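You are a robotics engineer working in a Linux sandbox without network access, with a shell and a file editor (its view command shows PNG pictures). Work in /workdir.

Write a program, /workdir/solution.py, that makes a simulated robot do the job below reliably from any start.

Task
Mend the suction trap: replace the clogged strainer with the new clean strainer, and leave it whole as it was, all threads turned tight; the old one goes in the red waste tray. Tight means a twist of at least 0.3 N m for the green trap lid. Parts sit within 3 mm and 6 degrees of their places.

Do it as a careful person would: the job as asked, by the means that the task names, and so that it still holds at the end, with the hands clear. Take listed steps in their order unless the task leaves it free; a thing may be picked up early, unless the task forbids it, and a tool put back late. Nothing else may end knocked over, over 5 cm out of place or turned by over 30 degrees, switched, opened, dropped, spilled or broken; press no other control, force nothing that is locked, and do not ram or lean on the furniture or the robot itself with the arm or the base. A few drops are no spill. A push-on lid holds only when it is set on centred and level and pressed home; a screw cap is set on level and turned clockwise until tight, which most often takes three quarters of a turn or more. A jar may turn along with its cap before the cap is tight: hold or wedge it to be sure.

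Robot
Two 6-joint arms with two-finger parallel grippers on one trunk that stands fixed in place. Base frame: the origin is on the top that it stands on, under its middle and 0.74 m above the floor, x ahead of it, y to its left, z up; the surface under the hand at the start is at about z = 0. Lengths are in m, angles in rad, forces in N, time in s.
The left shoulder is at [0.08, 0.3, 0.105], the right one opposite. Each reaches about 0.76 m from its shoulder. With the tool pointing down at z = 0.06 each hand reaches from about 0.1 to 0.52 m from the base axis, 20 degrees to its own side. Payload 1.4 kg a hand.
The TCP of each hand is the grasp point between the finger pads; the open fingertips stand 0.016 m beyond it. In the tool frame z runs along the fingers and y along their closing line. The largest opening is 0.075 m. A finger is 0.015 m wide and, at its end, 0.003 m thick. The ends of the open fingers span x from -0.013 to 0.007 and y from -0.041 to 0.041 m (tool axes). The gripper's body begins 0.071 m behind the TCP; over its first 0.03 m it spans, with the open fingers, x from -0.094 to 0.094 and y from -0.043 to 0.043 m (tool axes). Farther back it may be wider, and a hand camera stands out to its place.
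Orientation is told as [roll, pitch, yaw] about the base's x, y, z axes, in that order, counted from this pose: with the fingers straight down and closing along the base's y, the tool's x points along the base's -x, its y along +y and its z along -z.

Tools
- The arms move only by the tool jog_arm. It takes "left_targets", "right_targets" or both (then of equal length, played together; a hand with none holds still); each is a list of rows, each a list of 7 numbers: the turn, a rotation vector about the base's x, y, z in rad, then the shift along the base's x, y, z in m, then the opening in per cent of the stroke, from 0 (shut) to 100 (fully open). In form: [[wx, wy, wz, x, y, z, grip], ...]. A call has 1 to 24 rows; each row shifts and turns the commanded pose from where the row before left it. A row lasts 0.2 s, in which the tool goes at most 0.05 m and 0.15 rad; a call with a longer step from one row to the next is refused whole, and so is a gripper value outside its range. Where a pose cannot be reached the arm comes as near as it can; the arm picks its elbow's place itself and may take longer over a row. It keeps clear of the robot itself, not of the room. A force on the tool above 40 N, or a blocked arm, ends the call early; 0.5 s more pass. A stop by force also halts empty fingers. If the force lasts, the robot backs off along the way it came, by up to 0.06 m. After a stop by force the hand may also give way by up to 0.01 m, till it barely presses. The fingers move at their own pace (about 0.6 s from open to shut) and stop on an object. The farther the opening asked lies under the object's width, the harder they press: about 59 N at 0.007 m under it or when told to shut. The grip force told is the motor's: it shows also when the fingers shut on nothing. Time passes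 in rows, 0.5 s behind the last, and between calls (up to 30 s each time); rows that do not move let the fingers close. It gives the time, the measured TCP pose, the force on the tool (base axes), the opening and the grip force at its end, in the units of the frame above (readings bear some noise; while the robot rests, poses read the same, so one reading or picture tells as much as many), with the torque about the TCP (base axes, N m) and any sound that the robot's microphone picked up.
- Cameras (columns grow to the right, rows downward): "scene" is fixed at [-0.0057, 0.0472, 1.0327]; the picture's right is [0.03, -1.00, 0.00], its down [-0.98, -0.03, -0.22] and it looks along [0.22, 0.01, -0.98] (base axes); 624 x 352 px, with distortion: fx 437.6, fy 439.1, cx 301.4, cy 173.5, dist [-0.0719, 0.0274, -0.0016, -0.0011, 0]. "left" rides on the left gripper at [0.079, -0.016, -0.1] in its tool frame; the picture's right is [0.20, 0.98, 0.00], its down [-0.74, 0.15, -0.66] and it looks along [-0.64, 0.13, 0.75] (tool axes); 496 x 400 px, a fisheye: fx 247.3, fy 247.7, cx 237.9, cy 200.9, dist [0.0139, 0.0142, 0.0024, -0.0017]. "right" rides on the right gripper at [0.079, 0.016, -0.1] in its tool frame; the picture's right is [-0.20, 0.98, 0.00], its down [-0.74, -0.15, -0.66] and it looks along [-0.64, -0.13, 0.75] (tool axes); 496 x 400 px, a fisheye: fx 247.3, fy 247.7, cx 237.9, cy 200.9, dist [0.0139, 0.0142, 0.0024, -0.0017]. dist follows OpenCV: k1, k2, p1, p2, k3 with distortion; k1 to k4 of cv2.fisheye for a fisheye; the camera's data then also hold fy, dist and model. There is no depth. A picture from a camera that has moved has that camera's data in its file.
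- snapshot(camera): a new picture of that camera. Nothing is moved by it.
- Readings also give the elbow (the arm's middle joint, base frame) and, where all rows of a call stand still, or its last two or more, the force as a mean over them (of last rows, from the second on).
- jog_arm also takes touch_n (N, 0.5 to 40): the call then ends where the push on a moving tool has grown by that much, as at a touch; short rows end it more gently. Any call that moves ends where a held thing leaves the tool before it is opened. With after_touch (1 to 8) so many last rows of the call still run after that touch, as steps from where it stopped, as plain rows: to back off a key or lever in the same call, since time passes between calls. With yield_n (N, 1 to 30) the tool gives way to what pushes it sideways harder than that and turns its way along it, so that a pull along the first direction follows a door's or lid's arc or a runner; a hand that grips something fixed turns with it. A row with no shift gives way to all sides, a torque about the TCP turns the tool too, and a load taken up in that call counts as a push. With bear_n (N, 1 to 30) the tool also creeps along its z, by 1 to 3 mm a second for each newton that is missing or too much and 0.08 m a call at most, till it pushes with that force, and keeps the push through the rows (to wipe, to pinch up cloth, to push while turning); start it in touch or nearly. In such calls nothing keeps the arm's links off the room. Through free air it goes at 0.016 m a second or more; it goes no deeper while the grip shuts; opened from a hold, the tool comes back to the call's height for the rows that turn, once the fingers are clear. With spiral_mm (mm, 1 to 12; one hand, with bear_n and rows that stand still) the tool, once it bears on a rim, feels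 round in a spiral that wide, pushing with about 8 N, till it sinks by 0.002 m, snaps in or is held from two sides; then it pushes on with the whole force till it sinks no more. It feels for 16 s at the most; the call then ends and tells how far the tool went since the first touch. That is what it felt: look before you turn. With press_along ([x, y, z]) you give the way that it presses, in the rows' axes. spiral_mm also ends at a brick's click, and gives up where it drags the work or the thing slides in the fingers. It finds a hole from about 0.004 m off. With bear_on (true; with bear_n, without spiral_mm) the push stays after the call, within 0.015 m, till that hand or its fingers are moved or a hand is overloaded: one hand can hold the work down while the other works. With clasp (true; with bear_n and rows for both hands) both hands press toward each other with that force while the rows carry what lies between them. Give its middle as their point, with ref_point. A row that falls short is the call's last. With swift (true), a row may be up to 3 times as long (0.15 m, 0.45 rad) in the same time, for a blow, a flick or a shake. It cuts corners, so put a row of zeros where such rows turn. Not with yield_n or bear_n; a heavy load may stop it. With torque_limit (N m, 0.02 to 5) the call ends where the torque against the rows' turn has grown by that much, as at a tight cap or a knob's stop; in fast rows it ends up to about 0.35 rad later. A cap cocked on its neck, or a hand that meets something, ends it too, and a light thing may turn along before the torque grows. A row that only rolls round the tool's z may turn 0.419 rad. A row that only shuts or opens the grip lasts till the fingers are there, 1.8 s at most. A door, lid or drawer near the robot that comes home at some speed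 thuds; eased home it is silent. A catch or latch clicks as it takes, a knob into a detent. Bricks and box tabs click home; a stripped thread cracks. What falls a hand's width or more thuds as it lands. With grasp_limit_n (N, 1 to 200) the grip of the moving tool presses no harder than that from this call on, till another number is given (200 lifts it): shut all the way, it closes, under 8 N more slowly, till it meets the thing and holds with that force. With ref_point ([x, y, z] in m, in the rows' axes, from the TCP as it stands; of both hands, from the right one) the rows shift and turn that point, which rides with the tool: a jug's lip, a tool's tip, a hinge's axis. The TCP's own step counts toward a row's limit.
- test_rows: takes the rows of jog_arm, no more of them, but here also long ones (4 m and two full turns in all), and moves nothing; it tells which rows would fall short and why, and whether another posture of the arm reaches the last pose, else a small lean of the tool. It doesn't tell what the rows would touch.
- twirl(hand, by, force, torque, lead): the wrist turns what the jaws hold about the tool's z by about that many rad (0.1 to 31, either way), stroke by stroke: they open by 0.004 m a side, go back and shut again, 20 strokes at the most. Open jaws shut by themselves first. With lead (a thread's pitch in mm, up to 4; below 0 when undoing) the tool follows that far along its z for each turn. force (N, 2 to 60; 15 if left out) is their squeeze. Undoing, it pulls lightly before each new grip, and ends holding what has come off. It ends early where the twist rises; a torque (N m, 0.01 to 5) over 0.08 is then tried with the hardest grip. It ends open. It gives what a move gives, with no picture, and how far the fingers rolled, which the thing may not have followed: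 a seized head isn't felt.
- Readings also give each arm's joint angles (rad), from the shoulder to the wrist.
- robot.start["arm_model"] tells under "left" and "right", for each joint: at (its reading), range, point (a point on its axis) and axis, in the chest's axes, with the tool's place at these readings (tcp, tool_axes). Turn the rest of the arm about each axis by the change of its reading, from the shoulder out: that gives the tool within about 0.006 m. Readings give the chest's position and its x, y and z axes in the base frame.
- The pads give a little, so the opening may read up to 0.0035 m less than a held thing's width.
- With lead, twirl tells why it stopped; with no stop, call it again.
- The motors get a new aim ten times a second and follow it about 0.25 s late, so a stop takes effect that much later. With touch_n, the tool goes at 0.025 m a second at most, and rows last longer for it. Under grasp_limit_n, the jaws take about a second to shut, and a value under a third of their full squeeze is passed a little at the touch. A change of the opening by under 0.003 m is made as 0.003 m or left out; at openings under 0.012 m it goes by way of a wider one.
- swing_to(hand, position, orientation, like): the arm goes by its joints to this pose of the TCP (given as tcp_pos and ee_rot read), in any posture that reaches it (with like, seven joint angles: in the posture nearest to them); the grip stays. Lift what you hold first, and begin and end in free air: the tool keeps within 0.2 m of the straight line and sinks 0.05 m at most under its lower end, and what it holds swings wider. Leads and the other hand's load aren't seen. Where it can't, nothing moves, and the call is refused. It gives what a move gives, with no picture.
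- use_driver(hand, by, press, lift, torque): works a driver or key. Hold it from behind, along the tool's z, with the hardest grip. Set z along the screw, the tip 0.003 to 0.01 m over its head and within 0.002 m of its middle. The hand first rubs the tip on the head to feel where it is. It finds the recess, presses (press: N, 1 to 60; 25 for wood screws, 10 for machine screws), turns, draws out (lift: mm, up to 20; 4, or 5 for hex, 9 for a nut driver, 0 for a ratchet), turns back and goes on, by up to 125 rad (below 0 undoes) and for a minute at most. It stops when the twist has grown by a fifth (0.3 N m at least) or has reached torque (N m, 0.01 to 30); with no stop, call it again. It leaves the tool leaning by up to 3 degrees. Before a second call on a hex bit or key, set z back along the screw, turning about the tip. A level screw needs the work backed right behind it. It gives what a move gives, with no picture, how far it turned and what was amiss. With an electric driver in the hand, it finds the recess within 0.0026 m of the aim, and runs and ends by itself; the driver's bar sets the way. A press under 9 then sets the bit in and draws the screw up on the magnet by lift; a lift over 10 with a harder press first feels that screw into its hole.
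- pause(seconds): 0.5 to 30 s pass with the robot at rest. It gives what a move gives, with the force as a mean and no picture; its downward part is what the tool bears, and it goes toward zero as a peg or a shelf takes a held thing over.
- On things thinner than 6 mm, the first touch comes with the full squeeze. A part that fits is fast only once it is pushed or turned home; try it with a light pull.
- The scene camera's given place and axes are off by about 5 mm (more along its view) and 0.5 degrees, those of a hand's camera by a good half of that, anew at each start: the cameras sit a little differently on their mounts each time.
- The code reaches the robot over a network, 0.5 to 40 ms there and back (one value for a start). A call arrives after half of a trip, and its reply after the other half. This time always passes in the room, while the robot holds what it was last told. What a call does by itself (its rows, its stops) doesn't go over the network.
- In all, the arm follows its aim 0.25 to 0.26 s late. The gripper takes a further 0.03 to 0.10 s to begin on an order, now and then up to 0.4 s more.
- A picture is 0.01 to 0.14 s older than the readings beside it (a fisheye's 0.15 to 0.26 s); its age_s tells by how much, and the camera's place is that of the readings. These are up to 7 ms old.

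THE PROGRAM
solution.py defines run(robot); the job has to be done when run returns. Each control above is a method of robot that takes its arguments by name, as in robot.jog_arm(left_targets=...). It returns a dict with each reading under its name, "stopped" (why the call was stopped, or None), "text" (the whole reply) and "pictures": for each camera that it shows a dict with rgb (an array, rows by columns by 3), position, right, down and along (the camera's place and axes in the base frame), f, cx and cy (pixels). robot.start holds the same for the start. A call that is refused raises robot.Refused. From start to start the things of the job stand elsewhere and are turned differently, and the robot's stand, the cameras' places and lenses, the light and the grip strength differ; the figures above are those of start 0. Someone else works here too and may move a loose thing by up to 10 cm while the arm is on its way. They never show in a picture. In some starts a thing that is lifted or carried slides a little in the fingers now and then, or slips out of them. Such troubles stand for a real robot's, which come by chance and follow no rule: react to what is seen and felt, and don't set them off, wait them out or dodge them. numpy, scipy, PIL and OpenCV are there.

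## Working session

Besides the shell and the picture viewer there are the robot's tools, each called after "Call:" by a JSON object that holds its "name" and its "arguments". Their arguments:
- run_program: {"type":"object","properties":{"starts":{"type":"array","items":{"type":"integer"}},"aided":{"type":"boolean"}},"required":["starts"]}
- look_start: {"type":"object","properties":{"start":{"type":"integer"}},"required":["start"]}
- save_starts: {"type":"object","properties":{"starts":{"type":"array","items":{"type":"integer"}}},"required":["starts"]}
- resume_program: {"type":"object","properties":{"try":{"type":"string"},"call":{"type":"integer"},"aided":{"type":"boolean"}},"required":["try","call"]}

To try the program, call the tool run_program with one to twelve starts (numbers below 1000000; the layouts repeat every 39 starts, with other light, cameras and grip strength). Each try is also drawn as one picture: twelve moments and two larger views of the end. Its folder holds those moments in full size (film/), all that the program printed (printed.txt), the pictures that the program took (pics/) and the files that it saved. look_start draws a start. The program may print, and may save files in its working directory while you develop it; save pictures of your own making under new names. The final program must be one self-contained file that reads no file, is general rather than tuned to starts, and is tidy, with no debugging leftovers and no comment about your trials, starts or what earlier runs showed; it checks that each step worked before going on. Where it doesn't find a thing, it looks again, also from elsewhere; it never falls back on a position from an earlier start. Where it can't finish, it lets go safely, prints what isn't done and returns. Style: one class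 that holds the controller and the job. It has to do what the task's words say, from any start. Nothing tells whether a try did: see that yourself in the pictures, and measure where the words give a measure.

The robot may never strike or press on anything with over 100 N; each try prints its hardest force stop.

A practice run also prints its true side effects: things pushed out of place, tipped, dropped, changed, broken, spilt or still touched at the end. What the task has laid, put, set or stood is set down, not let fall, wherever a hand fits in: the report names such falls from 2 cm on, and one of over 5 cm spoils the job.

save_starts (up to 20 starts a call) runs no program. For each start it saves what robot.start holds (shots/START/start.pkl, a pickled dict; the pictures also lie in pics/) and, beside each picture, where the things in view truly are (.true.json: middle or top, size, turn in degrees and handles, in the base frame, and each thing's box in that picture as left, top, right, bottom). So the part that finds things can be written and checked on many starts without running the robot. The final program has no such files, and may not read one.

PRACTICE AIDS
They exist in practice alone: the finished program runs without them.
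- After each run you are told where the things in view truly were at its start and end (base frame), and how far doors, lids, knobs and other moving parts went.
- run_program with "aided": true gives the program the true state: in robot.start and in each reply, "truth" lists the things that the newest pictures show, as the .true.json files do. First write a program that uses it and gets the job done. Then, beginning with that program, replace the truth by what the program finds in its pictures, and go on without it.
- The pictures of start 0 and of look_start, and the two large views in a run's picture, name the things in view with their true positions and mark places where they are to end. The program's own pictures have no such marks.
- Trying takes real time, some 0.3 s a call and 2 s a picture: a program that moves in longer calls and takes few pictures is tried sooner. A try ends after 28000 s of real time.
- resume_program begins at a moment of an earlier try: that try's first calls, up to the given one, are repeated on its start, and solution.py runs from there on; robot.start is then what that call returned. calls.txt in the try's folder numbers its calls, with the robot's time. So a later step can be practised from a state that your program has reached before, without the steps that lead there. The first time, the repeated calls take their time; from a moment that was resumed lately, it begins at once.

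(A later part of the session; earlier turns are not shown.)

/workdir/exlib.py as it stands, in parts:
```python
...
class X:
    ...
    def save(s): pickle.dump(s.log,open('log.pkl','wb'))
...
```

View /workdir/chk1012.png

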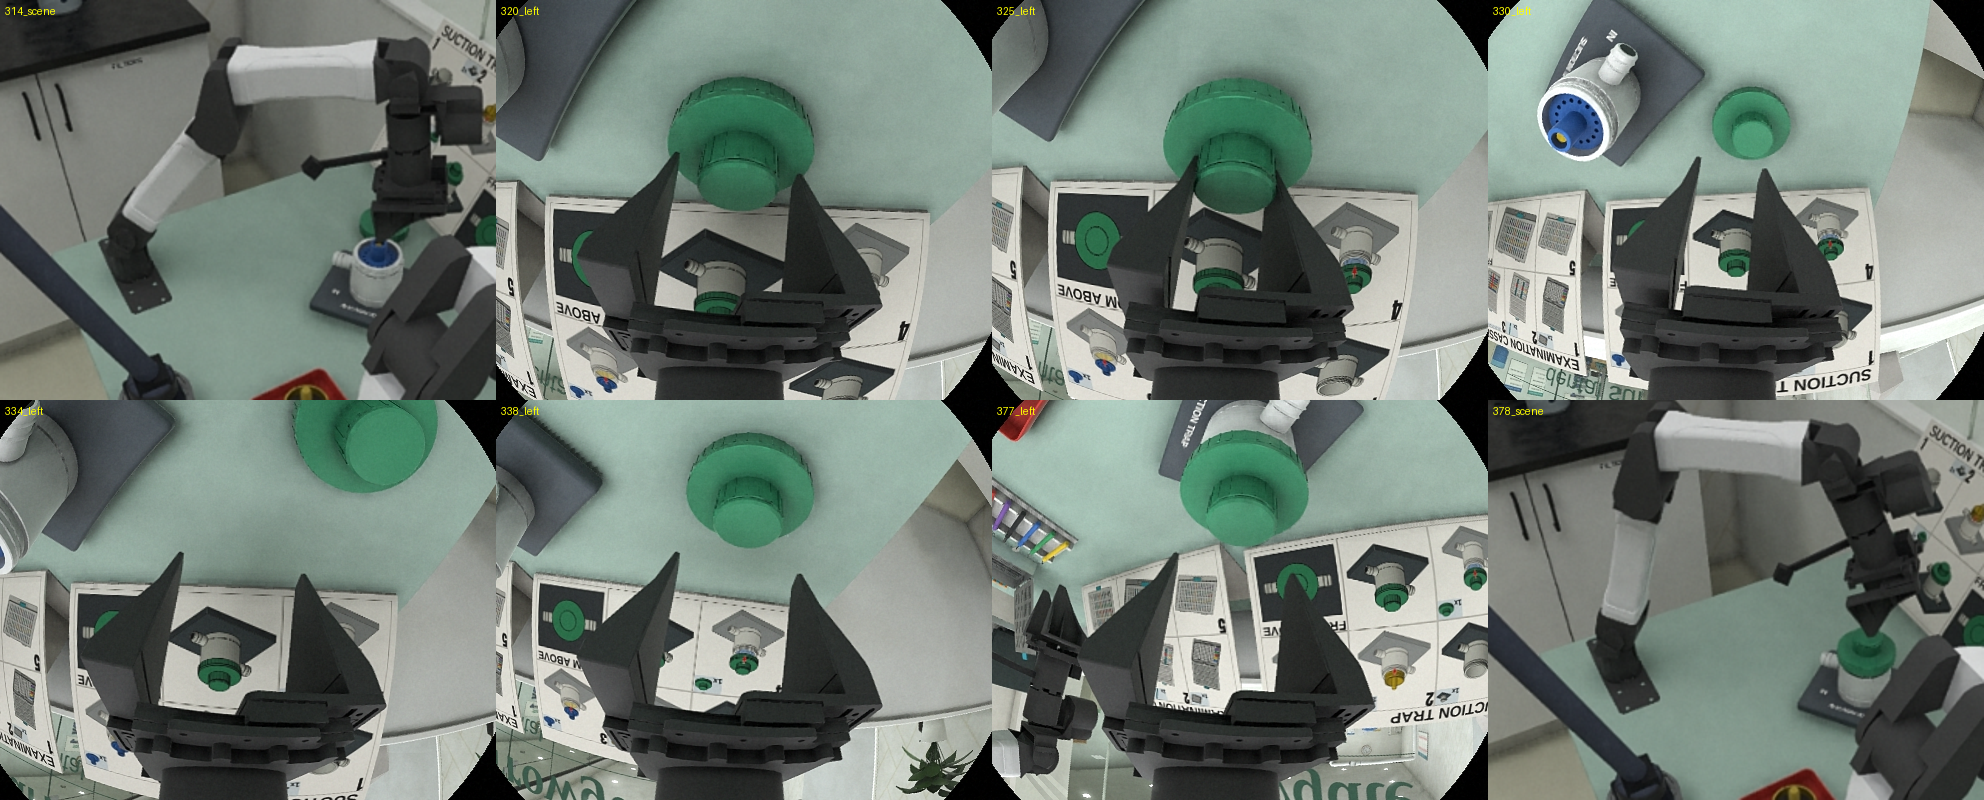

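Call:
{"name": "run_program", "arguments": {"starts": [3900,3902,3903,3905,3906,3908,3909,3911,3912,3914]}}

```text
start 3900: the program ran to its end; ended at 680 s after 424 calls; force stops 0; side effects: none; picture: runs/035_start3900/film.png
truly, at the start (base frame, m): suction trap middle [0.194, 0.05, 0.049], turned -58.0 degrees; clean strainer middle [0.321, 0.261, 0.04], turned 38.0 degrees; green trap lid middle [0.194, 0.05, 0.107], turned -58.0 degrees; red waste tray top [0.352, -0.165, 0.004], turned -103.0 degrees; yellow probe middle [0.391, -0.382, 0.019], turned -90.0 degrees; green plugger middle [0.359, -0.382, 0.019], turned -90.0 degrees; blue mirror middle [0.327, -0.387, 0.019], turned -90.0 degrees; instrument rest middle [0.31, -0.368, 0.01], turned -90.0 degrees; black spatula middle [0.295, -0.386, 0.019], turned -90.0 degrees; leaflet middle [0.518, 0.172, 0.133], turned -88.0 degrees; red waste tray middle [0.352, -0.165, 0.014], turned -103.0 degrees; purple burnisher middle [0.263, -0.382, 0.019], turned -90.0 degrees; red scaler middle [0.231, -0.382, 0.019], turned -90.0 degrees; leaflet middle [0.624, -0.28, 0.133], turned -90.0 degrees; large cassette lid middle [0.437, -0.61, 0.125], turned to 112.0 degrees (shut 0.0, open 112.0); large steel cassette middle [0.31, -0.61, 0.018], turned -90.0 degrees
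truly, at the end (base frame, m): suction trap middle [0.194, 0.051, 0.049], turned -58.0 degrees; green trap lid middle [0.194, 0.051, 0.107], turned -24.0 degrees; clogged strainer middle [0.358, -0.169, 0.044], turned -52.0 degrees; red waste tray top [0.352, -0.165, 0.004], turned -103.0 degrees; purple burnisher middle [0.263, -0.382, 0.019], turned -90.0 degrees; red scaler middle [0.231, -0.382, 0.019], turned -90.0 degrees; black spatula middle [0.295, -0.386, 0.019], turned -90.0 degrees; blue mirror middle [0.327, -0.387, 0.019], turned -90.0 degrees; instrument rest middle [0.31, -0.368, 0.01], turned -90.0 degrees; green plugger middle [0.359, -0.382, 0.019], turned -90.0 degrees; yellow probe middle [0.391, -0.382, 0.019], turned -90.0 degrees; large steel cassette middle [0.31, -0.61, 0.018], turned -90.0 degrees; large cassette lid middle [0.437, -0.61, 0.125], turned to 112.0 degrees (shut 0.0, open 112.0); red waste tray middle [0.352, -0.165, 0.014], turned -103.0 degrees; leaflet middle [0.518, 0.172, 0.133], turned -88.0 degrees; leaflet middle [0.624, -0.28, 0.133], turned -90.0 degrees
truly, parts that move: large cassette lid turns from 0 (shut) to 112 (open) degrees: 112 at the start, 112 to 112 on the way, 112 at the end
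Setback: the left arm was stopped.
Setback: the clean strainer is elsewhere than planned.
The trap is closed and its lid is tight.

start 3902: the program ran to its end; ended at 627 s after 384 calls; force stops 0; side effects: none; picture: runs/035_start3902/film.png
truly, at the start (base frame, m): suction trap middle [0.171, 0.004, 0.049], turned -77.0 degrees; clean strainer middle [0.289, 0.245, 0.04], turned -124.0 degrees; green trap lid middle [0.171, 0.004, 0.107], turned -77.0 degrees; red waste tray top [0.242, -0.24, 0.004], turned -110.0 degrees; yellow probe middle [0.341, -0.432, 0.019], turned -90.0 degrees; leaflet middle [0.574, -0.33, 0.133], turned -90.0 degrees; green plugger middle [0.309, -0.432, 0.019], turned -90.0 degrees; leaflet middle [0.51, 0.122, 0.133], turned -97.0 degrees; red waste tray middle [0.242, -0.24, 0.014], turned -110.0 degrees; blue mirror middle [0.277, -0.437, 0.019], turned -90.0 degrees; instrument rest middle [0.26, -0.418, 0.01], turned -90.0 degrees; black spatula middle [0.245, -0.436, 0.019], turned -90.0 degrees; purple burnisher middle [0.213, -0.432, 0.019], turned -90.0 degrees; red scaler middle [0.181, -0.432, 0.019], turned -90.0 degrees; large cassette lid middle [0.387, -0.66, 0.125], turned to 112.0 degrees (shut 0.0, open 112.0); large steel cassette middle [0.26, -0.66, 0.018], turned -90.0 degrees
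truly, at the end (base frame, m): suction trap middle [0.171, 0.004, 0.049], turned -77.0 degrees; green trap lid middle [0.171, 0.004, 0.107], turned -35.0 degrees; clogged strainer middle [0.241, -0.243, 0.044], turned -178.0 degrees; red waste tray top [0.242, -0.24, 0.004], turned -110.0 degrees; black spatula middle [0.245, -0.436, 0.019], turned -90.0 degrees; purple burnisher middle [0.213, -0.432, 0.019], turned -90.0 degrees; blue mirror middle [0.277, -0.437, 0.019], turned -90.0 degrees; green plugger middle [0.309, -0.432, 0.019], turned -90.0 degrees; red scaler middle [0.181, -0.432, 0.019], turned -90.0 degrees; instrument rest middle [0.26, -0.418, 0.01], turned -90.0 degrees; yellow probe middle [0.341, -0.432, 0.019], turned -90.0 degrees; red waste tray middle [0.242, -0.24, 0.014], turned -110.0 degrees; large cassette lid middle [0.387, -0.66, 0.125], turned to 112.0 degrees (shut 0.0, open 112.0); leaflet middle [0.51, 0.122, 0.133], turned -97.0 degrees; large steel cassette middle [0.26, -0.66, 0.018], turned -90.0 degrees; leaflet middle [0.574, -0.33, 0.133], turned -90.0 degrees
truly, parts that move: large cassette lid turns from 0 (shut) to 112 (open) degrees: 112 at the start, 112 to 112 on the way, 112 at the end
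Setback: the green lid is elsewhere than planned.
The trap is closed and its lid is tight.

start 3903: the program ran to its end; ended at 613 s after 386 calls; force stops 0; side effects: none; picture: runs/035_start3903/film.png
truly, at the start (base frame, m): suction trap middle [0.4, 0.464, 0.049], turned -62.0 degrees; clean strainer middle [0.215, 0.453, 0.04], turned 72.0 degrees; green trap lid middle [0.4, 0.464, 0.107], turned -62.0 degrees; red waste tray top [0.28, 0.222, 0.004], turned -80.0 degrees; large steel cassette middle [0.31, -0.21, 0.018], turned -90.0 degrees; large cassette lid middle [0.437, -0.21, 0.125], turned to 112.0 degrees (shut 0.0, open 112.0); blue mirror middle [0.327, 0.013, 0.019], turned -90.0 degrees; black spatula middle [0.295, 0.014, 0.019], turned -90.0 degrees; purple burnisher middle [0.263, 0.018, 0.019], turned -90.0 degrees; green plugger middle [0.359, 0.018, 0.019], turned -90.0 degrees; red scaler middle [0.231, 0.018, 0.019], turned -90.0 degrees; instrument rest middle [0.31, 0.032, 0.01], turned -90.0 degrees; yellow probe middle [0.391, 0.018, 0.019], turned -90.0 degrees; red waste tray middle [0.28, 0.222, 0.014], turned -80.0 degrees
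truly, at the end (base frame, m): suction trap middle [0.4, 0.464, 0.049], turned -63.0 degrees; green trap lid middle [0.4, 0.464, 0.107], turned -24.0 degrees; clogged strainer middle [0.282, 0.223, 0.044], turned -109.0 degrees; red waste tray top [0.28, 0.222, 0.004], turned -80.0 degrees; large steel cassette middle [0.31, -0.21, 0.018], turned -90.0 degrees; large cassette lid middle [0.437, -0.21, 0.125], turned to 112.0 degrees (shut 0.0, open 112.0); red waste tray middle [0.28, 0.222, 0.014], turned -80.0 degrees; blue mirror middle [0.327, 0.013, 0.019], turned -90.0 degrees; black spatula middle [0.295, 0.014, 0.019], turned -90.0 degrees; purple burnisher middle [0.263, 0.018, 0.019], turned -90.0 degrees; green plugger middle [0.359, 0.018, 0.019], turned -90.0 degrees; red scaler middle [0.231, 0.018, 0.019], turned -90.0 degrees; instrument rest middle [0.31, 0.032, 0.01], turned -90.0 degrees; yellow probe middle [0.391, 0.018, 0.019], turned -90.0 degrees; leaflet middle [0.642, 0.572, 0.133], turned -97.0 degrees
truly, parts that move: large cassette lid turns from 0 (shut) to 112 (open) degrees: 112 at the start, 112 to 112 on the way, 112 at the end
The trap is closed and its lid is tight.

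start 3905: the program ran to its end; ended at 584 s after 357 calls; force stops 0; side effects: none; picture: runs/035_start3905/film.png
truly, at the start (base frame, m): suction trap middle [0.185, 0.076, 0.049], turned -89.0 degrees; clean strainer middle [0.287, 0.261, 0.04], turned -112.0 degrees; green trap lid middle [0.185, 0.076, 0.107], turned -89.0 degrees; red waste tray top [0.212, -0.154, 0.004], turned -85.0 degrees; yellow probe middle [0.391, -0.382, 0.019], turned -90.0 degrees; green plugger middle [0.359, -0.382, 0.019], turned -90.0 degrees; blue mirror middle [0.327, -0.387, 0.019], turned -90.0 degrees; instrument rest middle [0.31, -0.368, 0.01], turned -90.0 degrees; black spatula middle [0.295, -0.386, 0.019], turned -90.0 degrees; purple burnisher middle [0.263, -0.382, 0.019], turned -90.0 degrees; red scaler middle [0.231, -0.382, 0.019], turned -90.0 degrees; leaflet middle [0.624, -0.28, 0.133], turned -90.0 degrees; leaflet middle [0.609, 0.177, 0.133], turned -92.0 degrees; red waste tray middle [0.212, -0.154, 0.014], turned -85.0 degrees; large cassette lid middle [0.437, -0.61, 0.125], turned to 112.0 degrees (shut 0.0, open 112.0); large steel cassette middle [0.31, -0.61, 0.018], turned -90.0 degrees
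truly, at the end (base frame, m): suction trap middle [0.185, 0.076, 0.049], turned -89.0 degrees; green trap lid middle [0.185, 0.076, 0.107], turned -52.0 degrees; clogged strainer middle [0.213, -0.156, 0.044], turned -100.0 degrees; red waste tray top [0.212, -0.154, 0.004], turned -85.0 degrees; purple burnisher middle [0.263, -0.382, 0.019], turned -90.0 degrees; red scaler middle [0.231, -0.382, 0.019], turned -90.0 degrees; black spatula middle [0.295, -0.386, 0.019], turned -90.0 degrees; blue mirror middle [0.327, -0.387, 0.019], turned -90.0 degrees; instrument rest middle [0.31, -0.368, 0.01], turned -90.0 degrees; green plugger middle [0.359, -0.382, 0.019], turned -90.0 degrees; yellow probe middle [0.391, -0.382, 0.019], turned -90.0 degrees; large steel cassette middle [0.31, -0.61, 0.018], turned -90.0 degrees; large cassette lid middle [0.437, -0.61, 0.125], turned to 112.0 degrees (shut 0.0, open 112.0); red waste tray middle [0.212, -0.154, 0.014], turned -85.0 degrees; leaflet middle [0.624, -0.28, 0.133], turned -90.0 degrees; leaflet middle [0.609, 0.177, 0.133], turned -92.0 degrees
truly, parts that move: large cassette lid turns from 0 (shut) to 112 (open) degrees: 112 at the start, 112 to 112 on the way, 112 at the end
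The trap is closed and its lid is tight.

start 3906: the program ran to its end; ended at 657 s after 411 calls; force stops 0; side effects: none; picture: runs/035_start3906/film.png
truly, at the start (base frame, m): suction trap middle [0.201, 0.073, 0.049], turned -58.0 degrees; clean strainer middle [0.242, 0.267, 0.04], turned 81.0 degrees; green trap lid middle [0.201, 0.073, 0.107], turned -58.0 degrees; yellow probe middle [0.391, -0.382, 0.019], turned -90.0 degrees; green plugger middle [0.359, -0.382, 0.019], turned -90.0 degrees; blue mirror middle [0.327, -0.387, 0.019], turned -90.0 degrees; instrument rest middle [0.31, -0.368, 0.01], turned -90.0 degrees; black spatula middle [0.295, -0.386, 0.019], turned -90.0 degrees; purple burnisher middle [0.263, -0.382, 0.019], turned -90.0 degrees; red scaler middle [0.231, -0.382, 0.019], turned -90.0 degrees; leaflet middle [0.624, -0.28, 0.133], turned -90.0 degrees; leaflet middle [0.596, 0.172, 0.133], turned -95.0 degrees; red waste tray middle [0.201, -0.163, 0.014], turned -77.0 degrees; large cassette lid middle [0.437, -0.61, 0.125], turned to 112.0 degrees (shut 0.0, open 112.0); large steel cassette middle [0.31, -0.61, 0.018], turned -90.0 degrees
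truly, at the end (base frame, m): suction trap middle [0.201, 0.073, 0.049], turned -58.0 degrees; green trap lid middle [0.201, 0.073, 0.107], turned -20.0 degrees; clogged strainer middle [0.204, -0.164, 0.044], turned -71.0 degrees; red waste tray top [0.201, -0.163, 0.004], turned -77.0 degrees; red scaler middle [0.231, -0.382, 0.019], turned -90.0 degrees; purple burnisher middle [0.263, -0.382, 0.019], turned -90.0 degrees; black spatula middle [0.295, -0.386, 0.019], turned -90.0 degrees; blue mirror middle [0.327, -0.387, 0.019], turned -90.0 degrees; instrument rest middle [0.31, -0.368, 0.01], turned -90.0 degrees; large steel cassette middle [0.31, -0.61, 0.018], turned -90.0 degrees; green plugger middle [0.359, -0.382, 0.019], turned -90.0 degrees; yellow probe middle [0.391, -0.382, 0.019], turned -90.0 degrees; large cassette lid middle [0.437, -0.61, 0.125], turned to 112.0 degrees (shut 0.0, open 112.0); red waste tray middle [0.201, -0.163, 0.014], turned -77.0 degrees; leaflet middle [0.596, 0.172, 0.133], turned -95.0 degrees
truly, parts that move: large cassette lid turns from 0 (shut) to 112 (open) degrees: 112 at the start, 112 to 112 on the way, 112 at the end
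The trap is closed and its lid is tight.

start 3908: the program ran to its end; ended at 636 s after 401 calls; force stops 0; side effects: none; picture: runs/035_start3908/film.png
truly, at the start (base frame, m): suction trap middle [0.345, 0.04, 0.049], turned -82.0 degrees; clean strainer middle [0.108, 0.071, 0.04], turned -140.0 degrees; green trap lid middle [0.345, 0.04, 0.107], turned -82.0 degrees; red waste tray top [0.207, -0.156, 0.004], turned -73.0 degrees; yellow probe middle [0.391, -0.382, 0.019], turned -90.0 degrees; green plugger middle [0.359, -0.382, 0.019], turned -90.0 degrees; blue mirror middle [0.327, -0.387, 0.019], turned -90.0 degrees; instrument rest middle [0.31, -0.368, 0.01], turned -90.0 degrees; black spatula middle [0.295, -0.386, 0.019], turned -90.0 degrees; purple burnisher middle [0.263, -0.382, 0.019], turned -90.0 degrees; red scaler middle [0.231, -0.382, 0.019], turned -90.0 degrees; leaflet middle [0.624, -0.28, 0.133], turned -90.0 degrees; leaflet middle [0.604, 0.165, 0.133], turned -84.0 degrees; red waste tray middle [0.207, -0.156, 0.014], turned -73.0 degrees; large cassette lid middle [0.437, -0.61, 0.125], turned to 112.0 degrees (shut 0.0, open 112.0); large steel cassette middle [0.31, -0.61, 0.018], turned -90.0 degrees
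truly, at the end (base frame, m): suction trap middle [0.345, 0.04, 0.049], turned -82.0 degrees; green trap lid middle [0.345, 0.04, 0.107], turned -48.0 degrees; clogged strainer middle [0.208, -0.158, 0.044], turned -112.0 degrees; purple burnisher middle [0.263, -0.382, 0.019], turned -90.0 degrees; red scaler middle [0.231, -0.382, 0.019], turned -90.0 degrees; black spatula middle [0.295, -0.386, 0.019], turned -90.0 degrees; blue mirror middle [0.327, -0.387, 0.019], turned -90.0 degrees; instrument rest middle [0.31, -0.368, 0.01], turned -90.0 degrees; green plugger middle [0.359, -0.382, 0.019], turned -90.0 degrees; yellow probe middle [0.391, -0.382, 0.019], turned -90.0 degrees; large steel cassette middle [0.31, -0.61, 0.018], turned -90.0 degrees; large cassette lid middle [0.437, -0.61, 0.125], turned to 112.0 degrees (shut 0.0, open 112.0); red waste tray middle [0.207, -0.156, 0.014], turned -73.0 degrees; leaflet middle [0.624, -0.28, 0.133], turned -90.0 degrees; leaflet middle [0.604, 0.165, 0.133], turned -84.0 degrees
truly, parts that move: large cassette lid turns from 0 (shut) to 112 (open) degrees: 112 at the start, 112 to 112 on the way, 112 at the end
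The trap is closed and its lid is tight.

start 3909: the program ran to its end; ended at 672 s after 443 calls; force stops 0; side effects: none; picture: runs/035_start3909/film.png
truly, at the start (base frame, m): suction trap middle [0.39, 0.083, 0.049], turned -70.0 degrees; clean strainer middle [0.24, 0.106, 0.04], turned 14.0 degrees; green trap lid middle [0.39, 0.083, 0.107], turned -70.0 degrees; red waste tray top [0.174, -0.064, 0.004], turned -69.0 degrees; yellow probe middle [0.391, -0.382, 0.019], turned -90.0 degrees; green plugger middle [0.359, -0.382, 0.019], turned -90.0 degrees; blue mirror middle [0.327, -0.387, 0.019], turned -90.0 degrees; instrument rest middle [0.31, -0.368, 0.01], turned -90.0 degrees; black spatula middle [0.295, -0.386, 0.019], turned -90.0 degrees; purple burnisher middle [0.263, -0.382, 0.019], turned -90.0 degrees; red scaler middle [0.231, -0.382, 0.019], turned -90.0 degrees; leaflet middle [0.624, -0.28, 0.133], turned -90.0 degrees; leaflet middle [0.653, 0.176, 0.133], turned -92.0 degrees; large cassette lid middle [0.437, -0.61, 0.125], turned to 112.0 degrees (shut 0.0, open 112.0); red waste tray middle [0.174, -0.064, 0.014], turned -69.0 degrees; large steel cassette middle [0.31, -0.61, 0.018], turned -90.0 degrees
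truly, at the end (base frame, m): suction trap middle [0.39, 0.083, 0.049], turned -70.0 degrees; green trap lid middle [0.39, 0.083, 0.107], turned -37.0 degrees; clogged strainer middle [0.174, -0.064, 0.044], turned -110.0 degrees; red waste tray top [0.174, -0.064, 0.004], turned -69.0 degrees; yellow probe middle [0.391, -0.382, 0.019], turned -90.0 degrees; green plugger middle [0.359, -0.382, 0.019], turned -90.0 degrees; blue mirror middle [0.327, -0.387, 0.019], turned -90.0 degrees; instrument rest middle [0.31, -0.368, 0.01], turned -90.0 degrees; black spatula middle [0.295, -0.386, 0.019], turned -90.0 degrees; purple burnisher middle [0.263, -0.382, 0.019], turned -90.0 degrees; red scaler middle [0.231, -0.382, 0.019], turned -90.0 degrees; leaflet middle [0.624, -0.28, 0.133], turned -90.0 degrees; large cassette lid middle [0.437, -0.61, 0.125], turned to 112.0 degrees (shut 0.0, open 112.0); red waste tray middle [0.174, -0.064, 0.014], turned -69.0 degrees; large steel cassette middle [0.31, -0.61, 0.018], turned -90.0 degrees
truly, parts that move: large cassette lid turns from 0 (shut) to 112 (open) degrees: 112 at the start, 112 to 112 on the way, 112 at the end
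The trap is closed and its lid is tight.

start 3911: the program ran to its end; ended at 628 s after 376 calls; force stops 0; side effects: none; picture: runs/035_start3911/film.png
truly, at the start (base frame, m): suction trap middle [0.16, 0.021, 0.049], turned -76.0 degrees; clean strainer middle [0.236, 0.214, 0.04], turned 21.0 degrees; green trap lid middle [0.16, 0.021, 0.107], turned -76.0 degrees; red waste tray top [0.256, -0.218, 0.004], turned -103.0 degrees; leaflet middle [0.574, -0.33, 0.133], turned -90.0 degrees; yellow probe middle [0.341, -0.432, 0.019], turned -90.0 degrees; green plugger middle [0.309, -0.432, 0.019], turned -90.0 degrees; red waste tray middle [0.256, -0.218, 0.014], turned -103.0 degrees; leaflet middle [0.512, 0.116, 0.133], turned -93.0 degrees; blue mirror middle [0.277, -0.437, 0.019], turned -90.0 degrees; instrument rest middle [0.26, -0.418, 0.01], turned -90.0 degrees; black spatula middle [0.245, -0.436, 0.019], turned -90.0 degrees; purple burnisher middle [0.213, -0.432, 0.019], turned -90.0 degrees; red scaler middle [0.181, -0.432, 0.019], turned -90.0 degrees; large cassette lid middle [0.387, -0.66, 0.125], turned to 112.0 degrees (shut 0.0, open 112.0); large steel cassette middle [0.26, -0.66, 0.018], turned -90.0 degrees
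truly, at the end (base frame, m): suction trap middle [0.16, 0.021, 0.049], turned -76.0 degrees; green trap lid middle [0.16, 0.021, 0.107], turned -43.0 degrees; clogged strainer middle [0.256, -0.219, 0.044], turned -127.0 degrees; red waste tray top [0.256, -0.218, 0.004], turned -103.0 degrees; black spatula middle [0.245, -0.436, 0.019], turned -90.0 degrees; blue mirror middle [0.277, -0.437, 0.019], turned -90.0 degrees; purple burnisher middle [0.213, -0.432, 0.019], turned -90.0 degrees; green plugger middle [0.309, -0.432, 0.019], turned -90.0 degrees; instrument rest middle [0.26, -0.418, 0.01], turned -90.0 degrees; red scaler middle [0.181, -0.432, 0.019], turned -90.0 degrees; yellow probe middle [0.341, -0.432, 0.019], turned -90.0 degrees; red waste tray middle [0.256, -0.218, 0.014], turned -103.0 degrees; large cassette lid middle [0.387, -0.66, 0.125], turned to 112.0 degrees (shut 0.0, open 112.0); large steel cassette middle [0.26, -0.66, 0.018], turned -90.0 degrees; leaflet middle [0.574, -0.33, 0.133], turned -90.0 degrees; leaflet middle [0.512, 0.116, 0.133], turned -93.0 degrees
truly, parts that move: large cassette lid turns from 0 (shut) to 112 (open) degrees: 112 at the start, 112 to 112 on the way, 112 at the end
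The trap is closed and its lid is tight.

start 3912: the program ran to its end; ended at 589 s after 356 calls; force stops 0; side effects: none; picture: runs/035_start3912/film.png
truly, at the start (base frame, m): suction trap middle [0.263, 0.042, 0.049], turned -92.0 degrees; clean strainer middle [0.046, 0.157, 0.04], turned 4.0 degrees; green trap lid middle [0.263, 0.042, 0.107], turned -92.0 degrees; red waste tray top [0.259, -0.147, 0.004], turned -100.0 degrees; yellow probe middle [0.341, -0.432, 0.019], turned -90.0 degrees; leaflet middle [0.574, -0.33, 0.133], turned -90.0 degrees; green plugger middle [0.309, -0.432, 0.019], turned -90.0 degrees; blue mirror middle [0.277, -0.437, 0.019], turned -90.0 degrees; instrument rest middle [0.26, -0.418, 0.01], turned -90.0 degrees; black spatula middle [0.245, -0.436, 0.019], turned -90.0 degrees; red waste tray middle [0.259, -0.147, 0.014], turned -100.0 degrees; purple burnisher middle [0.213, -0.432, 0.019], turned -90.0 degrees; leaflet middle [0.57, 0.111, 0.133], turned -89.0 degrees; red scaler middle [0.181, -0.432, 0.019], turned -90.0 degrees; large cassette lid middle [0.387, -0.66, 0.125], turned to 112.0 degrees (shut 0.0, open 112.0); large steel cassette middle [0.26, -0.66, 0.018], turned -90.0 degrees
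truly, at the end (base frame, m): suction trap middle [0.263, 0.042, 0.049], turned -92.0 degrees; green trap lid middle [0.263, 0.042, 0.107], turned -53.0 degrees; clogged strainer middle [0.264, -0.15, 0.044], turned -90.0 degrees; red waste tray top [0.259, -0.147, 0.004], turned -100.0 degrees; black spatula middle [0.245, -0.436, 0.019], turned -90.0 degrees; blue mirror middle [0.277, -0.437, 0.019], turned -90.0 degrees; purple burnisher middle [0.213, -0.432, 0.019], turned -90.0 degrees; green plugger middle [0.309, -0.432, 0.019], turned -90.0 degrees; instrument rest middle [0.26, -0.418, 0.01], turned -90.0 degrees; red scaler middle [0.181, -0.432, 0.019], turned -90.0 degrees; yellow probe middle [0.341, -0.432, 0.019], turned -90.0 degrees; large cassette lid middle [0.387, -0.66, 0.125], turned to 112.0 degrees (shut 0.0, open 112.0); large steel cassette middle [0.26, -0.66, 0.018], turned -90.0 degrees; red waste tray middle [0.259, -0.147, 0.014], turned -100.0 degrees; leaflet middle [0.574, -0.33, 0.133], turned -90.0 degrees; leaflet middle [0.57, 0.111, 0.133], turned -89.0 degrees
truly, parts that move: large cassette lid turns from 0 (shut) to 112 (open) degrees: 112 at the start, 112 to 112 on the way, 112 at the end
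The trap is closed and its lid is tight.

start 3914: the program ran to its end; ended at 587 s after 360 calls; force stops 0; side effects: none; picture: runs/035_start3914/film.png
truly, at the start (base frame, m): suction trap middle [0.404, 0.321, 0.049], turned -70.0 degrees; clean strainer middle [0.366, 0.512, 0.04], turned 120.0 degrees; green trap lid middle [0.404, 0.321, 0.107], turned -70.0 degrees; red waste tray top [0.22, 0.09, 0.004], turned -95.0 degrees; large steel cassette middle [0.31, -0.36, 0.018], turned -90.0 degrees; large cassette lid middle [0.437, -0.36, 0.125], turned to 112.0 degrees (shut 0.0, open 112.0); blue mirror middle [0.327, -0.137, 0.019], turned -90.0 degrees; black spatula middle [0.295, -0.136, 0.019], turned -90.0 degrees; purple burnisher middle [0.263, -0.132, 0.019], turned -90.0 degrees; green plugger middle [0.359, -0.132, 0.019], turned -90.0 degrees; instrument rest middle [0.31, -0.118, 0.01], turned -90.0 degrees; red scaler middle [0.231, -0.132, 0.019], turned -90.0 degrees; yellow probe middle [0.391, -0.132, 0.019], turned -90.0 degrees; red waste tray middle [0.22, 0.09, 0.014], turned -95.0 degrees; leaflet middle [0.63, 0.428, 0.133], turned -94.0 degrees; leaflet middle [0.624, -0.03, 0.133], turned -90.0 degrees
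truly, at the end (base frame, m): suction trap middle [0.404, 0.321, 0.049], turned -70.0 degrees; green trap lid middle [0.404, 0.321, 0.107], turned -38.0 degrees; clogged strainer middle [0.217, 0.091, 0.044], turned -124.0 degrees; red waste tray top [0.22, 0.09, 0.004], turned -95.0 degrees; large steel cassette middle [0.31, -0.36, 0.018], turned -90.0 degrees; large cassette lid middle [0.437, -0.36, 0.125], turned to 112.0 degrees (shut 0.0, open 112.0); blue mirror middle [0.327, -0.137, 0.019], turned -90.0 degrees; black spatula middle [0.295, -0.136, 0.019], turned -90.0 degrees; purple burnisher middle [0.263, -0.132, 0.019], turned -90.0 degrees; green plugger middle [0.359, -0.132, 0.019], turned -90.0 degrees; instrument rest middle [0.31, -0.118, 0.01], turned -90.0 degrees; red scaler middle [0.231, -0.132, 0.019], turned -90.0 degrees; yellow probe middle [0.391, -0.132, 0.019], turned -90.0 degrees; red waste tray middle [0.22, 0.09, 0.014], turned -95.0 degrees; leaflet middle [0.63, 0.428, 0.133], turned -94.0 degrees; leaflet middle [0.624, -0.03, 0.133], turned -90.0 degrees
truly, parts that move: large cassette lid turns from 0 (shut) to 112 (open) degrees: 112 at the start, 112 to 112 on the way, 112 at the end
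The trap is closed and its lid is tight.
```

```bash
cd /workdir && cat mk.sh; grep -n "def " src/g_job.py; ls *.py | tr '\n' ' '
```

```text
#!/bin/bash
# mk.sh [dev] [extra file]
cd /workdir; cat src/[a-z]_*.py > solution.py
[ "$1" = dev ] && cat $2 devwrap.py </dev/null >> solution.py
python3 -c "import solution" && wc -l solution.py
4:    def target(self, name, kind):
8:    def over_mouth(self, arm, yaw, height):
15:    def parking_spots(self, name, near, more_room=0.0):
30:    def fresh_grips(self, name, toppled=False):
43:    def stances(self, name, kind, goal, grips, rest=np.eye(4), turns=TURNS, trouble=0.0):
51:    def cheapest(grips, starts, ends):
56:    def plan_move(self, name, kind):
78:    def upright_plans(self, name, kind, grips, starts):
93:    def settling_stances(self, name, grips):
100:    def laying_plans(self, name, kind, grips, starts):
118:    def grip_pose(self, name, yaw, hold):
126:    def hover(name):
130:    def close_in(self, name, grip, yaw):
150:    def centre_on(self, name, grip, yaw):
157:    def squeeze(self, name, grip):
164:    def grips(arm):
167:    def let_go(self, arm):
171:    def take(self, name, plan):
193:    def check_load(self, view, exactly=False):
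200:    def sink(self, arm, low, height):
205:    def insert(self, arm, yaw):
224:    def enter(self, arm, yaw, height, misses):
235:    def set_down(self, arm, low):
244:    def leave(self, name, plan):
278:    def is_at(self, name, kind):
284:    def move(self, name, kind):
292:    def plan_stroke(self):
316:    def helix(self, start, first, last, press=0.0):
322:    def grip_lid(self, stroke, yaw):
338:    def end_stroke(self, arm, start, angle):
345:    def unscrew(self):
357:    def screw_on(self):
362:        def enough():
383:    def reseat_lid(self):
391:    def survey(self):
413:    def review(self):
427:    def still_to_do(self):
430:    def advance(self):
449:    def recover(self):
461:    def attempt(self, step, *arguments):
469:    def unload(self, arm):
479:    def finish(self):
491:    def mend(self):
503:def run(robot):
calib.py crop.py data.py dev.py devwrap.py dropper.py e1.py e2.py e3.py e4.py e5.py e6.py ed.py exlib.py extra.py kin.py mont.py p1.py p2.py p3.py p4.py p5.py p6.py plot.py replay.py res.py solution.py solution_v5.py summ.py t1.py t10.py t11.py t12.py t13.py t14.py t15.py t16.py t17.py t18.py t19.py t2.py t20.py t3.py t30.py t31.py t32.py t33.py t34.py t35.py t36.py t4.py t40.py t41.py t42.py t43.py t44.py t45.py t5.py t6.py t7.py t8.py t9.py vis0.py 
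```

```bash
cd /workdir && ls runs/035_start3900/pics | grep png | tr '\n' ' '; echo; ls runs/035_start3902/pics | grep png | tr '\n' ' '; grep -n swing runs/035_start3900/calls.txt runs/035_start3902/calls.txt
```

```text
000_left.png 000_right.png 000_scene.png 001_scene.png 002_left.png 003_right.png 008_scene.png 010_left.png 013_left.png 017_left.png 018_scene.png 022_left.png 025_left.png 033_left.png 054_left.png 076_left.png 094_left.png 107_scene.png 110_left.png 114_left.png 123_left.png 125_left.png 133_left.png 134_scene.png 137_left.png 141_left.png 148_left.png 151_left.png 157_left.png 158_scene.png 161_left.png 164_left.png 177_left.png 181_left.png 184_left.png 193_left.png 199_left.png 202_left.png 208_left.png 209_scene.png 212_left.png 216_left.png 220_left.png 225_left.png 227_left.png 229_left.png 245_left.png 246_scene.png 249_left.png 252_left.png 262_left.png 264_left.png 282_left.png 283_scene.png 286_left.png 289_left.png 299_left.png 301_left.png 308_left.png 316_left.png 324_left.png 331_left.png 338_left.png 339_scene.png 342_left.png 345_left.png 349_left.png 385_left.png 420_left.png 454_left.png 467_left.png 
000_left.png 000_right.png 000_scene.png 001_scene.png 002_left.png 003_right.png 004_scene.png 009_left.png 011_scene.png 013_left.png 016_left.png 017_scene.png 020_left.png 024_left.png 029_left.png 047_left.png 065_left.png 083_left.png 094_scene.png 097_left.png 101_left.png 107_left.png 110_left.png 118_left.png 119_scene.png 123_left.png 126_left.png 135_left.png 137_left.png 144_left.png 145_scene.png 152_right.png 155_right.png 160_right.png 164_right.png 168_right.png 175_right.png 176_scene.png 180_left.png 184_left.png 194_left.png 196_left.png 199_left.png 203_left.png 211_left.png 226_left.png 227_scene.png 230_left.png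 237_left.png 246_left.png 248_left.png 265_left.png 266_scene.png 269_left.png 273_left.png 276_left.png 282_left.png 284_left.png 286_left.png 296_left.png 297_scene.png 300_left.png 303_left.png 308_left.png 343_left.png 376_left.png 412_left.png 424_left.png runs/035_start3900/calls.txt:4:4 2.5 s swing_to
runs/035_start3900/calls.txt:146:146 252.2 s swing_to
runs/035_start3900/calls.txt:163:163 276.4 s swing_to
runs/035_start3902/calls.txt:5:5 2.8 s swing_to
runs/035_start3902/calls.txt:122:122 223.1 s swing_to
```

```bash
cd /workdir && sed -n 1,80p src/g_job.py; sed -n 240,505p src/g_job.py
```

```text
    # ------------------------------------------------------------ planning a move

    def target(self, name, kind):
        """Where a part's foot is to be set in the trap or in the tray."""
        return frame(self.standing[kind][:3, 3] * [1, 1, 0] + (TRAY_FLOOR if kind == TRAY else loose_seat(name)) * UP)

    def over_mouth(self, arm, yaw, height):
        """The tool's pose when its load enters a close fit: the trap's neck, or what sticks out of it."""
        centre, guide = self.standing[TRAP][:3, 3], PARTS[PARTS.index(arm.load) - 1]
        if height > THINGS[TRAP].height and guide in self.fitted:
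            centre = 0.25 * centre + 0.75 * carry(self.pose_of(guide), THINGS[guide].height * UP)
        return upright((*centre[:2], height), yaw) @ inverse(arm.hold)

    def parking_spots(self, name, near, more_room=0.0):
        """Roomy spots of bare table for a part with their costs, the best first."""
        bare = self.seen_bare & (self.chart(name) < 0.001)
        room = CELL * cv2.distanceTransform(bare.astype(np.uint8), cv2.DIST_L2, 5) - THINGS[name].radius
        reach = np.min([np.linalg.norm(CELLS - arm.geometry.points[0, :2], axis=2) for arm in self.arms], 0)
        cost = np.linalg.norm(CELLS - near[:2], axis=2) + 5 * np.maximum(0.04 + more_room - room, 0)
        cost += 2 * np.maximum(0.2 - np.minimum(reach, np.linalg.norm(CELLS, axis=2)), 0)
        cost[(room < 0.003) | (reach > 0.46) | (CELLS[..., 0] < 0.03)] = np.inf
        spots = []
        while len(spots) < 12 and np.isfinite(cost.min()):
            cell = np.unravel_index(cost.argmin(), cost.shape)
            spots.append((frame((*CELLS[cell], 0)), 4 * cost[cell]))
            cost[np.linalg.norm(CELLS - CELLS[cell], axis=2) < 0.05] = np.inf
        return spots

    def fresh_grips(self, name, toppled=False):
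        """The ways to grip a part. After setbacks chance has a say, so that another way gets tried."""
        part = THINGS[name]
        if toppled:
            ways = [(width, side * aside, height, np.radians(lean), 0.5 * number)
                    for number, (width, aside, height, leans) in enumerate(part.pinches)
                    for lean in leans for side in ((1, -1) if aside else (1,))]
        else:
            ways = [(part.handle, 0, part.grip, lean, lean) for lean in LEANS]
        return [Record(arm=arm, width=width, hold=inverse(frame((0, aside, 0)) @ leaning(height, lean)),
                       cost=cost + number + self.chance.uniform(0, 0.3 * min(self.setbacks, 4)))
                for number, arm in enumerate(self.arms) for width, aside, height, lean, cost in ways]

    def stances(self, name, kind, goal, grips, rest=np.eye(4), turns=TURNS, trouble=0.0):
        """The best stance at a place for each of some grips; the part is to have the pose 'rest' there."""
        part = THINGS[name]
        rise = max(part.entry - part.seat + 0.014, 0.045) if kind == TRAP else 0.1 if tilt_of(goal) > TOPPLED else 0.05
        site = Record(kind=kind, goal=goal, rest=rest, rise=rise, trouble=trouble, heights=self.chart(name))
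        return [self.stance(grip, site, turns) for grip in grips]

    @staticmethod
    def cheapest(grips, starts, ends):
        plans = [Record(cost=grip.cost + start.cost + end.cost + end.trouble, grip=grip, start=start, end=end)
                 for grip, start, end in zip(grips, starts, ends)]
        return min(plans, key=cost_of, default=Record(cost=np.inf))

    def plan_move(self, name, kind):
        """Choose the arm and the grip that bring a part to a place, or else to a spot on its way there."""
        pose, holder = self.pose_of(name), self.holder(name)
        if holder:
            askew = tilt_of(inverse(holder.hold) @ frame(turn=TOOL_DOWN)) > 1
            grips, starts = [Record(arm=holder, width=holder.grasp, hold=holder.hold, cost=0)], [Record(cost=0)]
        else:
            askew = tilt_of(pose) > TOPPLED
            grips = self.fresh_grips(name, askew)
            grips, starts = affordable(grips, self.stances(name, TRAP if name in self.fitted else TABLE, pose, grips))
            if not grips:
                raise RuntimeError(f'no hand gets at the {name}')
        plans = [] if askew else self.upright_plans(name, kind, grips, starts)
        if not any(plan.end.cost < 3 for plan in plans):
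            plans.append(self.cheapest(grips, starts, self.settling_stances(name, grips)))
            if plans[-1].cost > 8:
                plans += self.laying_plans(name, grips, starts)
        best = min(plans, key=cost_of)
        if best.cost > 30:
            raise RuntimeError(f'there is no way to bring the {name} to the {kind}')
        return best

    def upright_plans(self, name, kind, grips, starts):
        """Plans that set a part down upright: at its place, or on a spot from which a new grip gets it there."""
        plans, near, fresh = [], self.pose_of(name)[:3, 3], self.fresh_grips(name)
        for depth in np.arange(0.004, 0.025, 0.004):
            if self.sink(arm, low, -depth) > 0.003:
                break

    def leave(self, name, plan):
        """Carry the load to a place, set it down there, and look at it."""
        arm, end = plan.grip.arm, plan.end
        kind, goal, low = end.kind, end.goal, end.pose
        self.make_way(arm, goal[:3, 3])
        self.travel(arm, raised(low, end.rise))
        for _ in range(3):
            view = self.look(arm)
            self.check_load(view, kind == TRAP)
            if kind == TABLE:
                self.check_spot(view, goal[:3, 3], THINGS[name].radius + 0.005)
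            else:
                self.check(view, kind)
                goal = self.target(name, kind)
            low, before = axial(goal, end.yaw) @ end.rest @ inverse(arm.hold), low
            if self.differs(end.pose, low, 0.025, 0.15):
                raise RuntimeError(f'the {name} needs another way to the {kind}')
            if not self.differs(before, low, *((0.0015, 0.02) if kind == TRAP else (0.006, 0.06))):
                break
            self.settle(arm, raised(low, end.rise - 0.006), 0.0015)
        if kind == TRAP:
            self.insert(arm, end.yaw)
        else:
            self.set_down(arm, low)
        pose, tilted = self.pose_of(name), tilt_of(end.rest) > 0
        self.let_go(arm)
        arm.load = None
        self.note(name, pose if tilted else frame(pose[:3, 3]))
        self.rise(arm, 0.07 if tilted else self.hover(name))
        if tilted:
            self.lose(name)
        else:
            self.check(self.look(arm), name)

    def is_at(self, name, kind):
        if kind == TRAP:
            pose = self.fitted.get(name)
            return pose is not None and pose[2, 3] < loose_seat(name) + 0.005 and tilt_of(pose) < 0.07
        return name in self.standing and self.in_tray(name, self.standing[name])

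    def move(self, name, kind):
        """Bring a part to the trap, the tray or a free spot on the table, or one step of the way there."""
        if not self.holder(name):
            self.take(name, self.plan_move(name, kind))
        self.leave(name, self.plan_move(name, kind))

    # ------------------------------------------------------------ the thread

    def plan_stroke(self):
        """The arm, the lean and the range of yaws for the longest turn of the lid in one grip."""
        part, best = THINGS[LID], None
        points = hand_points(part.handle + SPARE)
        points = points[points[:, 2] < -0.02]
        foot = self.standing[TRAP][:3, 3] + part.seat * UP
        heights, margin = self.chart(LID), 0.015 - 0.004 * min(self.setbacks, 3)
        for number, arm in enumerate(self.arms):
            yaws = np.arctan2(*(foot - arm.geometry.points[0])[1::-1]) + np.radians(np.arange(-90, 91, 10))
            for lean in LEANS[:5]:
                fine = []
                for yaw in yaws:
                    low = upright(foot, yaw) @ leaning(part.grip, lean)
                    joints = [self.solve(arm, raised(low, height), 0.07) for height in (-0.004, 0.016)]
                    fine.append(all(j is not None and self.clearance(arm, j, heights, points) > margin for j in joints))
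                for first, after in np.flatnonzero(np.diff(np.r_[0, fine, 0])).reshape(-1, 2):
                    score = min(yaws[after - 1] - yaws[first], 2.6) - 3 * lean - number
                    if not best or score > best.score:
                        best = Record(score=score, arm=arm, width=part.handle, hold=inverse(leaning(part.grip, lean)),
                                      low=yaws[first], high=yaws[after - 1])
        if not best or best.high - best.low < 0.5:
            raise RuntimeError('there is no room to turn the lid')
        return best

    def helix(self, start, first, last, press=0.0):
        """Tool poses that turn the gripped lid along its thread, counter-clockwise for positive angles."""
        centre = self.standing[TRAP][:3, 3]
        return [raised(swung(start, centre, angle * UP), angle * THREAD_LEAD - press)
                for angle in np.linspace(first, last, int(abs(last - first) / 0.05) + 2)[1:]]

    def grip_lid(self, stroke, yaw):
        """Grip the lid's knob at the yaw where a stroke begins."""
        arm, middle = stroke.arm, (stroke.low + stroke.high) / 2
        if self.differs(self.tool(arm), self.grip_pose(LID, 0, stroke.hold), 0.012):
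            grips = [grip for grip in self.fresh_grips(LID) if grip.arm is arm]
            plan = self.cheapest(grips, *[self.stances(LID, TRAP, self.pose_of(LID), grips)] * 2)
            self.close_in(LID, plan.grip, plan.start.yaw)
        now = middle + wrapped(yaw_of(self.tool(arm) @ frame(turn=TOOL_DOWN)) - middle)
        now = np.clip(now, stroke.low, stroke.high)
        self.straight(arm, raised(self.grip_pose(LID, now, stroke.hold), 0.007))
        self.follow(arm, [raised(self.grip_pose(LID, angle, stroke.hold), 0.007)
                          for angle in np.linspace(now, yaw, int(abs(yaw - now) / 0.05) + 2)], 1.0)
        self.centre_on(LID, stroke, yaw)
        self.squeeze(LID, stroke)
        return self.tool(arm)

    def end_stroke(self, arm, start, angle):
        """Let go of the lid and count how far it has been turned."""
        self.screwed_on -= angle + wrapped(yaw_of(self.tool(arm) @ inverse(start)) - angle)
        height = THINGS[LID].seat + THREAD_LEAD * np.clip(THREAD_ANGLE - self.screwed_on, 0, THREAD_ANGLE)
        self.fitted[LID] = frame(height * UP)
        self.let_go(arm)

    def unscrew(self):
        """Turn the lid counter-clockwise to the end of its thread and a little beyond."""
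        stroke = self.plan_stroke()
        arm = stroke.arm
        while self.screwed_on > -0.5:
            angle = min(stroke.high - stroke.low, self.screwed_on + 0.6)
            start = self.grip_lid(stroke, (stroke.low + stroke.high - angle) / 2)
            self.follow(arm, self.helix(start, 0, angle), 0.7, free=False)
            self.end_stroke(arm, start, angle)
        self.screwed_on = 0.0
        self.rise(arm, self.hover(LID))

    def screw_on(self):
        """Turn the lid clockwise, a little at a time, until it resists with the wanted twist."""
        stroke, twists = self.plan_stroke(), []
        arm = stroke.arm

        def enough():
            return np.mean([0, *twists][-2:]) > TIGHT or len(twists) > 17

        while not enough():
            if self.screwed_on > 2 * THREAD_ANGLE:
                return self.reseat_lid()
            start, angle = self.grip_lid(stroke, stroke.high), 0.0
            while angle < stroke.high - stroke.low - 0.1 and not enough():
                step = 0.04 if twists else 0.15
                self.follow(arm, self.helix(start, -angle, -angle - step, 0.004 + 0.003 * self.setbacks), free=False)
                angle += step
                twists = twists + [arm.twist] if arm.twist > 0.27 else []
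            self.end_stroke(arm, start, -angle)
        self.rise(arm, self.hover(LID))
        self.check(self.look(arm), LID)
        if self.fitted[LID][2, 3] > THINGS[LID].seat + 0.003 or tilt_of(self.fitted[LID]) > 0.07:
            return self.reseat_lid()
        if max(twists) < 0.8 * TIGHT:
            raise RuntimeError('the lid turns on without coming tight')
        self.tight = True

    def reseat_lid(self):
        """Take off a lid that has not found its thread, and set it on anew."""
        self.screwed_on = min(self.screwed_on, THREAD_ANGLE)
        self.unscrew()
        self.move(LID, TRAP)

    # ------------------------------------------------------------ the job

    def survey(self):
        """Find the trap, the clean strainer and the tray, and calibrate the working arm on the trap."""
        for arm in (None, *self.arms):
            view = self.look(arm)
            for name in (TRAP, CLEAN, TRAY):
                if name not in self.standing:
                    self.see(view, name)
        if TRAP not in self.standing:
            self.find(TRAP)
        arm = self.plan_stroke().arm
        self.withdraw(arm)
        self.look()
        for turn in (0, -0.8, 0.8):
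            if self.hover_near(arm, self.standing[TRAP][:3, 3], 0.18, (turn,)):
                view = self.look(arm)
                if self.see_trap(view):
                    self.see(view, CLEAN)
                    self.see(view, TRAY)
        if not arm.calibrated:
            self.forget(TRAP)
            raise RuntimeError(f'the {TRAP} is not where it should be')

    def review(self):
        """Notice from above what has been moved, unless a hand has just seen better, and look for what is missing."""
        if not self.setbacks:
            view = self.look()
            for name in (TRAY, *PARTS):
                if name in self.standing and name not in self.astray:
                    self.see(view, name)
        if OLD in self.astray and self.pose_of(OLD) is None and self.setbacks > 2:
            self.given_up = OLD
        for name in THINGS:
            if self.pose_of(name) is None and name != self.given_up:
                search = self.find_astray if name in self.astray else self.find
                search(name)

    def still_to_do(self):
        return [(name, kind) for name, kind in zip(PARTS, (TRAY, TRAP, TRAP, TRAP)) if not self.is_at(name, kind)]

    def advance(self):
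        """Do the next step that the state of the things calls for."""
        if not any(arm.calibrated for arm in self.arms):
            return self.survey()
        self.review()
        name, kind = next((step for step in self.still_to_do() if step[0] != self.given_up), (None, None))
        if not name:
            return self.screw_on()
        if name in self.fitted or kind == TRAP:
            for cover in PARTS[max(PARTS.index(name), 1) + 1:]:
                if cover in self.fitted:
                    name, kind = cover, TABLE
        for arm in self.arms:
            if arm.load and (arm.load != name or self.setbacks > 2):
                name, kind = arm.load, TABLE
        if name == LID and self.screwed_on:
            return self.unscrew()
        self.move(name, kind)

    def recover(self):
        """After a setback: notice a lost load, open the fingers unless they carry something, and rise."""
        for arm in self.arms:
            if arm.load and not self.grips(arm):
                self.lose(arm.load)
                arm.load = None
            if not arm.load and not arm.opening:
                self.set_opening(arm, arm.width + 0.022)
            height = self.tool(arm)[2, 3]
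            if arm.used and height < 0.16:
                self.rise(arm, 0.17 - height)

    def attempt(self, step, *arguments):
        try:
            step(*arguments)
        except (RuntimeError, LookupError, ValueError, self.robot.Refused) as setback:
            print(f'Setback: {setback}.')
            return False
        return True

    def unload(self, arm):
        """Put the load down on whatever lies under it."""
        pose = self.tool(arm)
        for depth in np.arange(0.008, lowest(arm.load, self.pose_of(arm.load)) + 0.02, 0.008):
            if self.sink(arm, pose, -depth) > 0.006:
                break
        self.lose(arm.load)
        self.let_go(arm)
        arm.load = None

    def finish(self):
        """Empty the hands, take them away, and tell what is left undone."""
        for arm in self.arms:
            if arm.load and not self.attempt(self.move, arm.load, TABLE) and arm.load:
                self.attempt(self.unload, arm)
            self.attempt(self.recover)
            if arm.used:
                self.attempt(self.withdraw, arm)
        for name, kind in self.still_to_do():
            print(f'Not done: the {name} is not in its place in the {kind}.')
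        print('The trap is closed and its lid is tight.' if self.tight else 'Not done: the lid is not turned tight.')

    def mend(self):
        for _ in range(50):
            if self.attempt(self.advance):
                self.setbacks = 0
            else:
                self.setbacks += 1
                self.attempt(self.recover)
            if self.tight or self.setbacks > 7:
                break
        self.finish()


def run(robot):
    TrapMender(robot).mend()
```

```bash
cd /workdir && python3 -c "
from PIL import Image, ImageDraw
n=[('3900','164_left'),('3900','177_left'),('3900','181_left'),('3900','184_left'),('3900','212_left'),('3900','216_left'),('3902','269_left'),('3902','273_left')]
W=Image.new('RGB',(4*496,800))
for i,(s,k) in enumerate(n):
    im=Image.open(f'runs/035_start{s}/pics/{k}.png').convert('RGB')
    ImageDraw.Draw(im).text((5,5),s+' '+k,fill=(255,255,0))
    W.paste(im,((i%4)*496,(i//4)*400))
W.save('chk3900.png')
"
```

```text
(no output)
```

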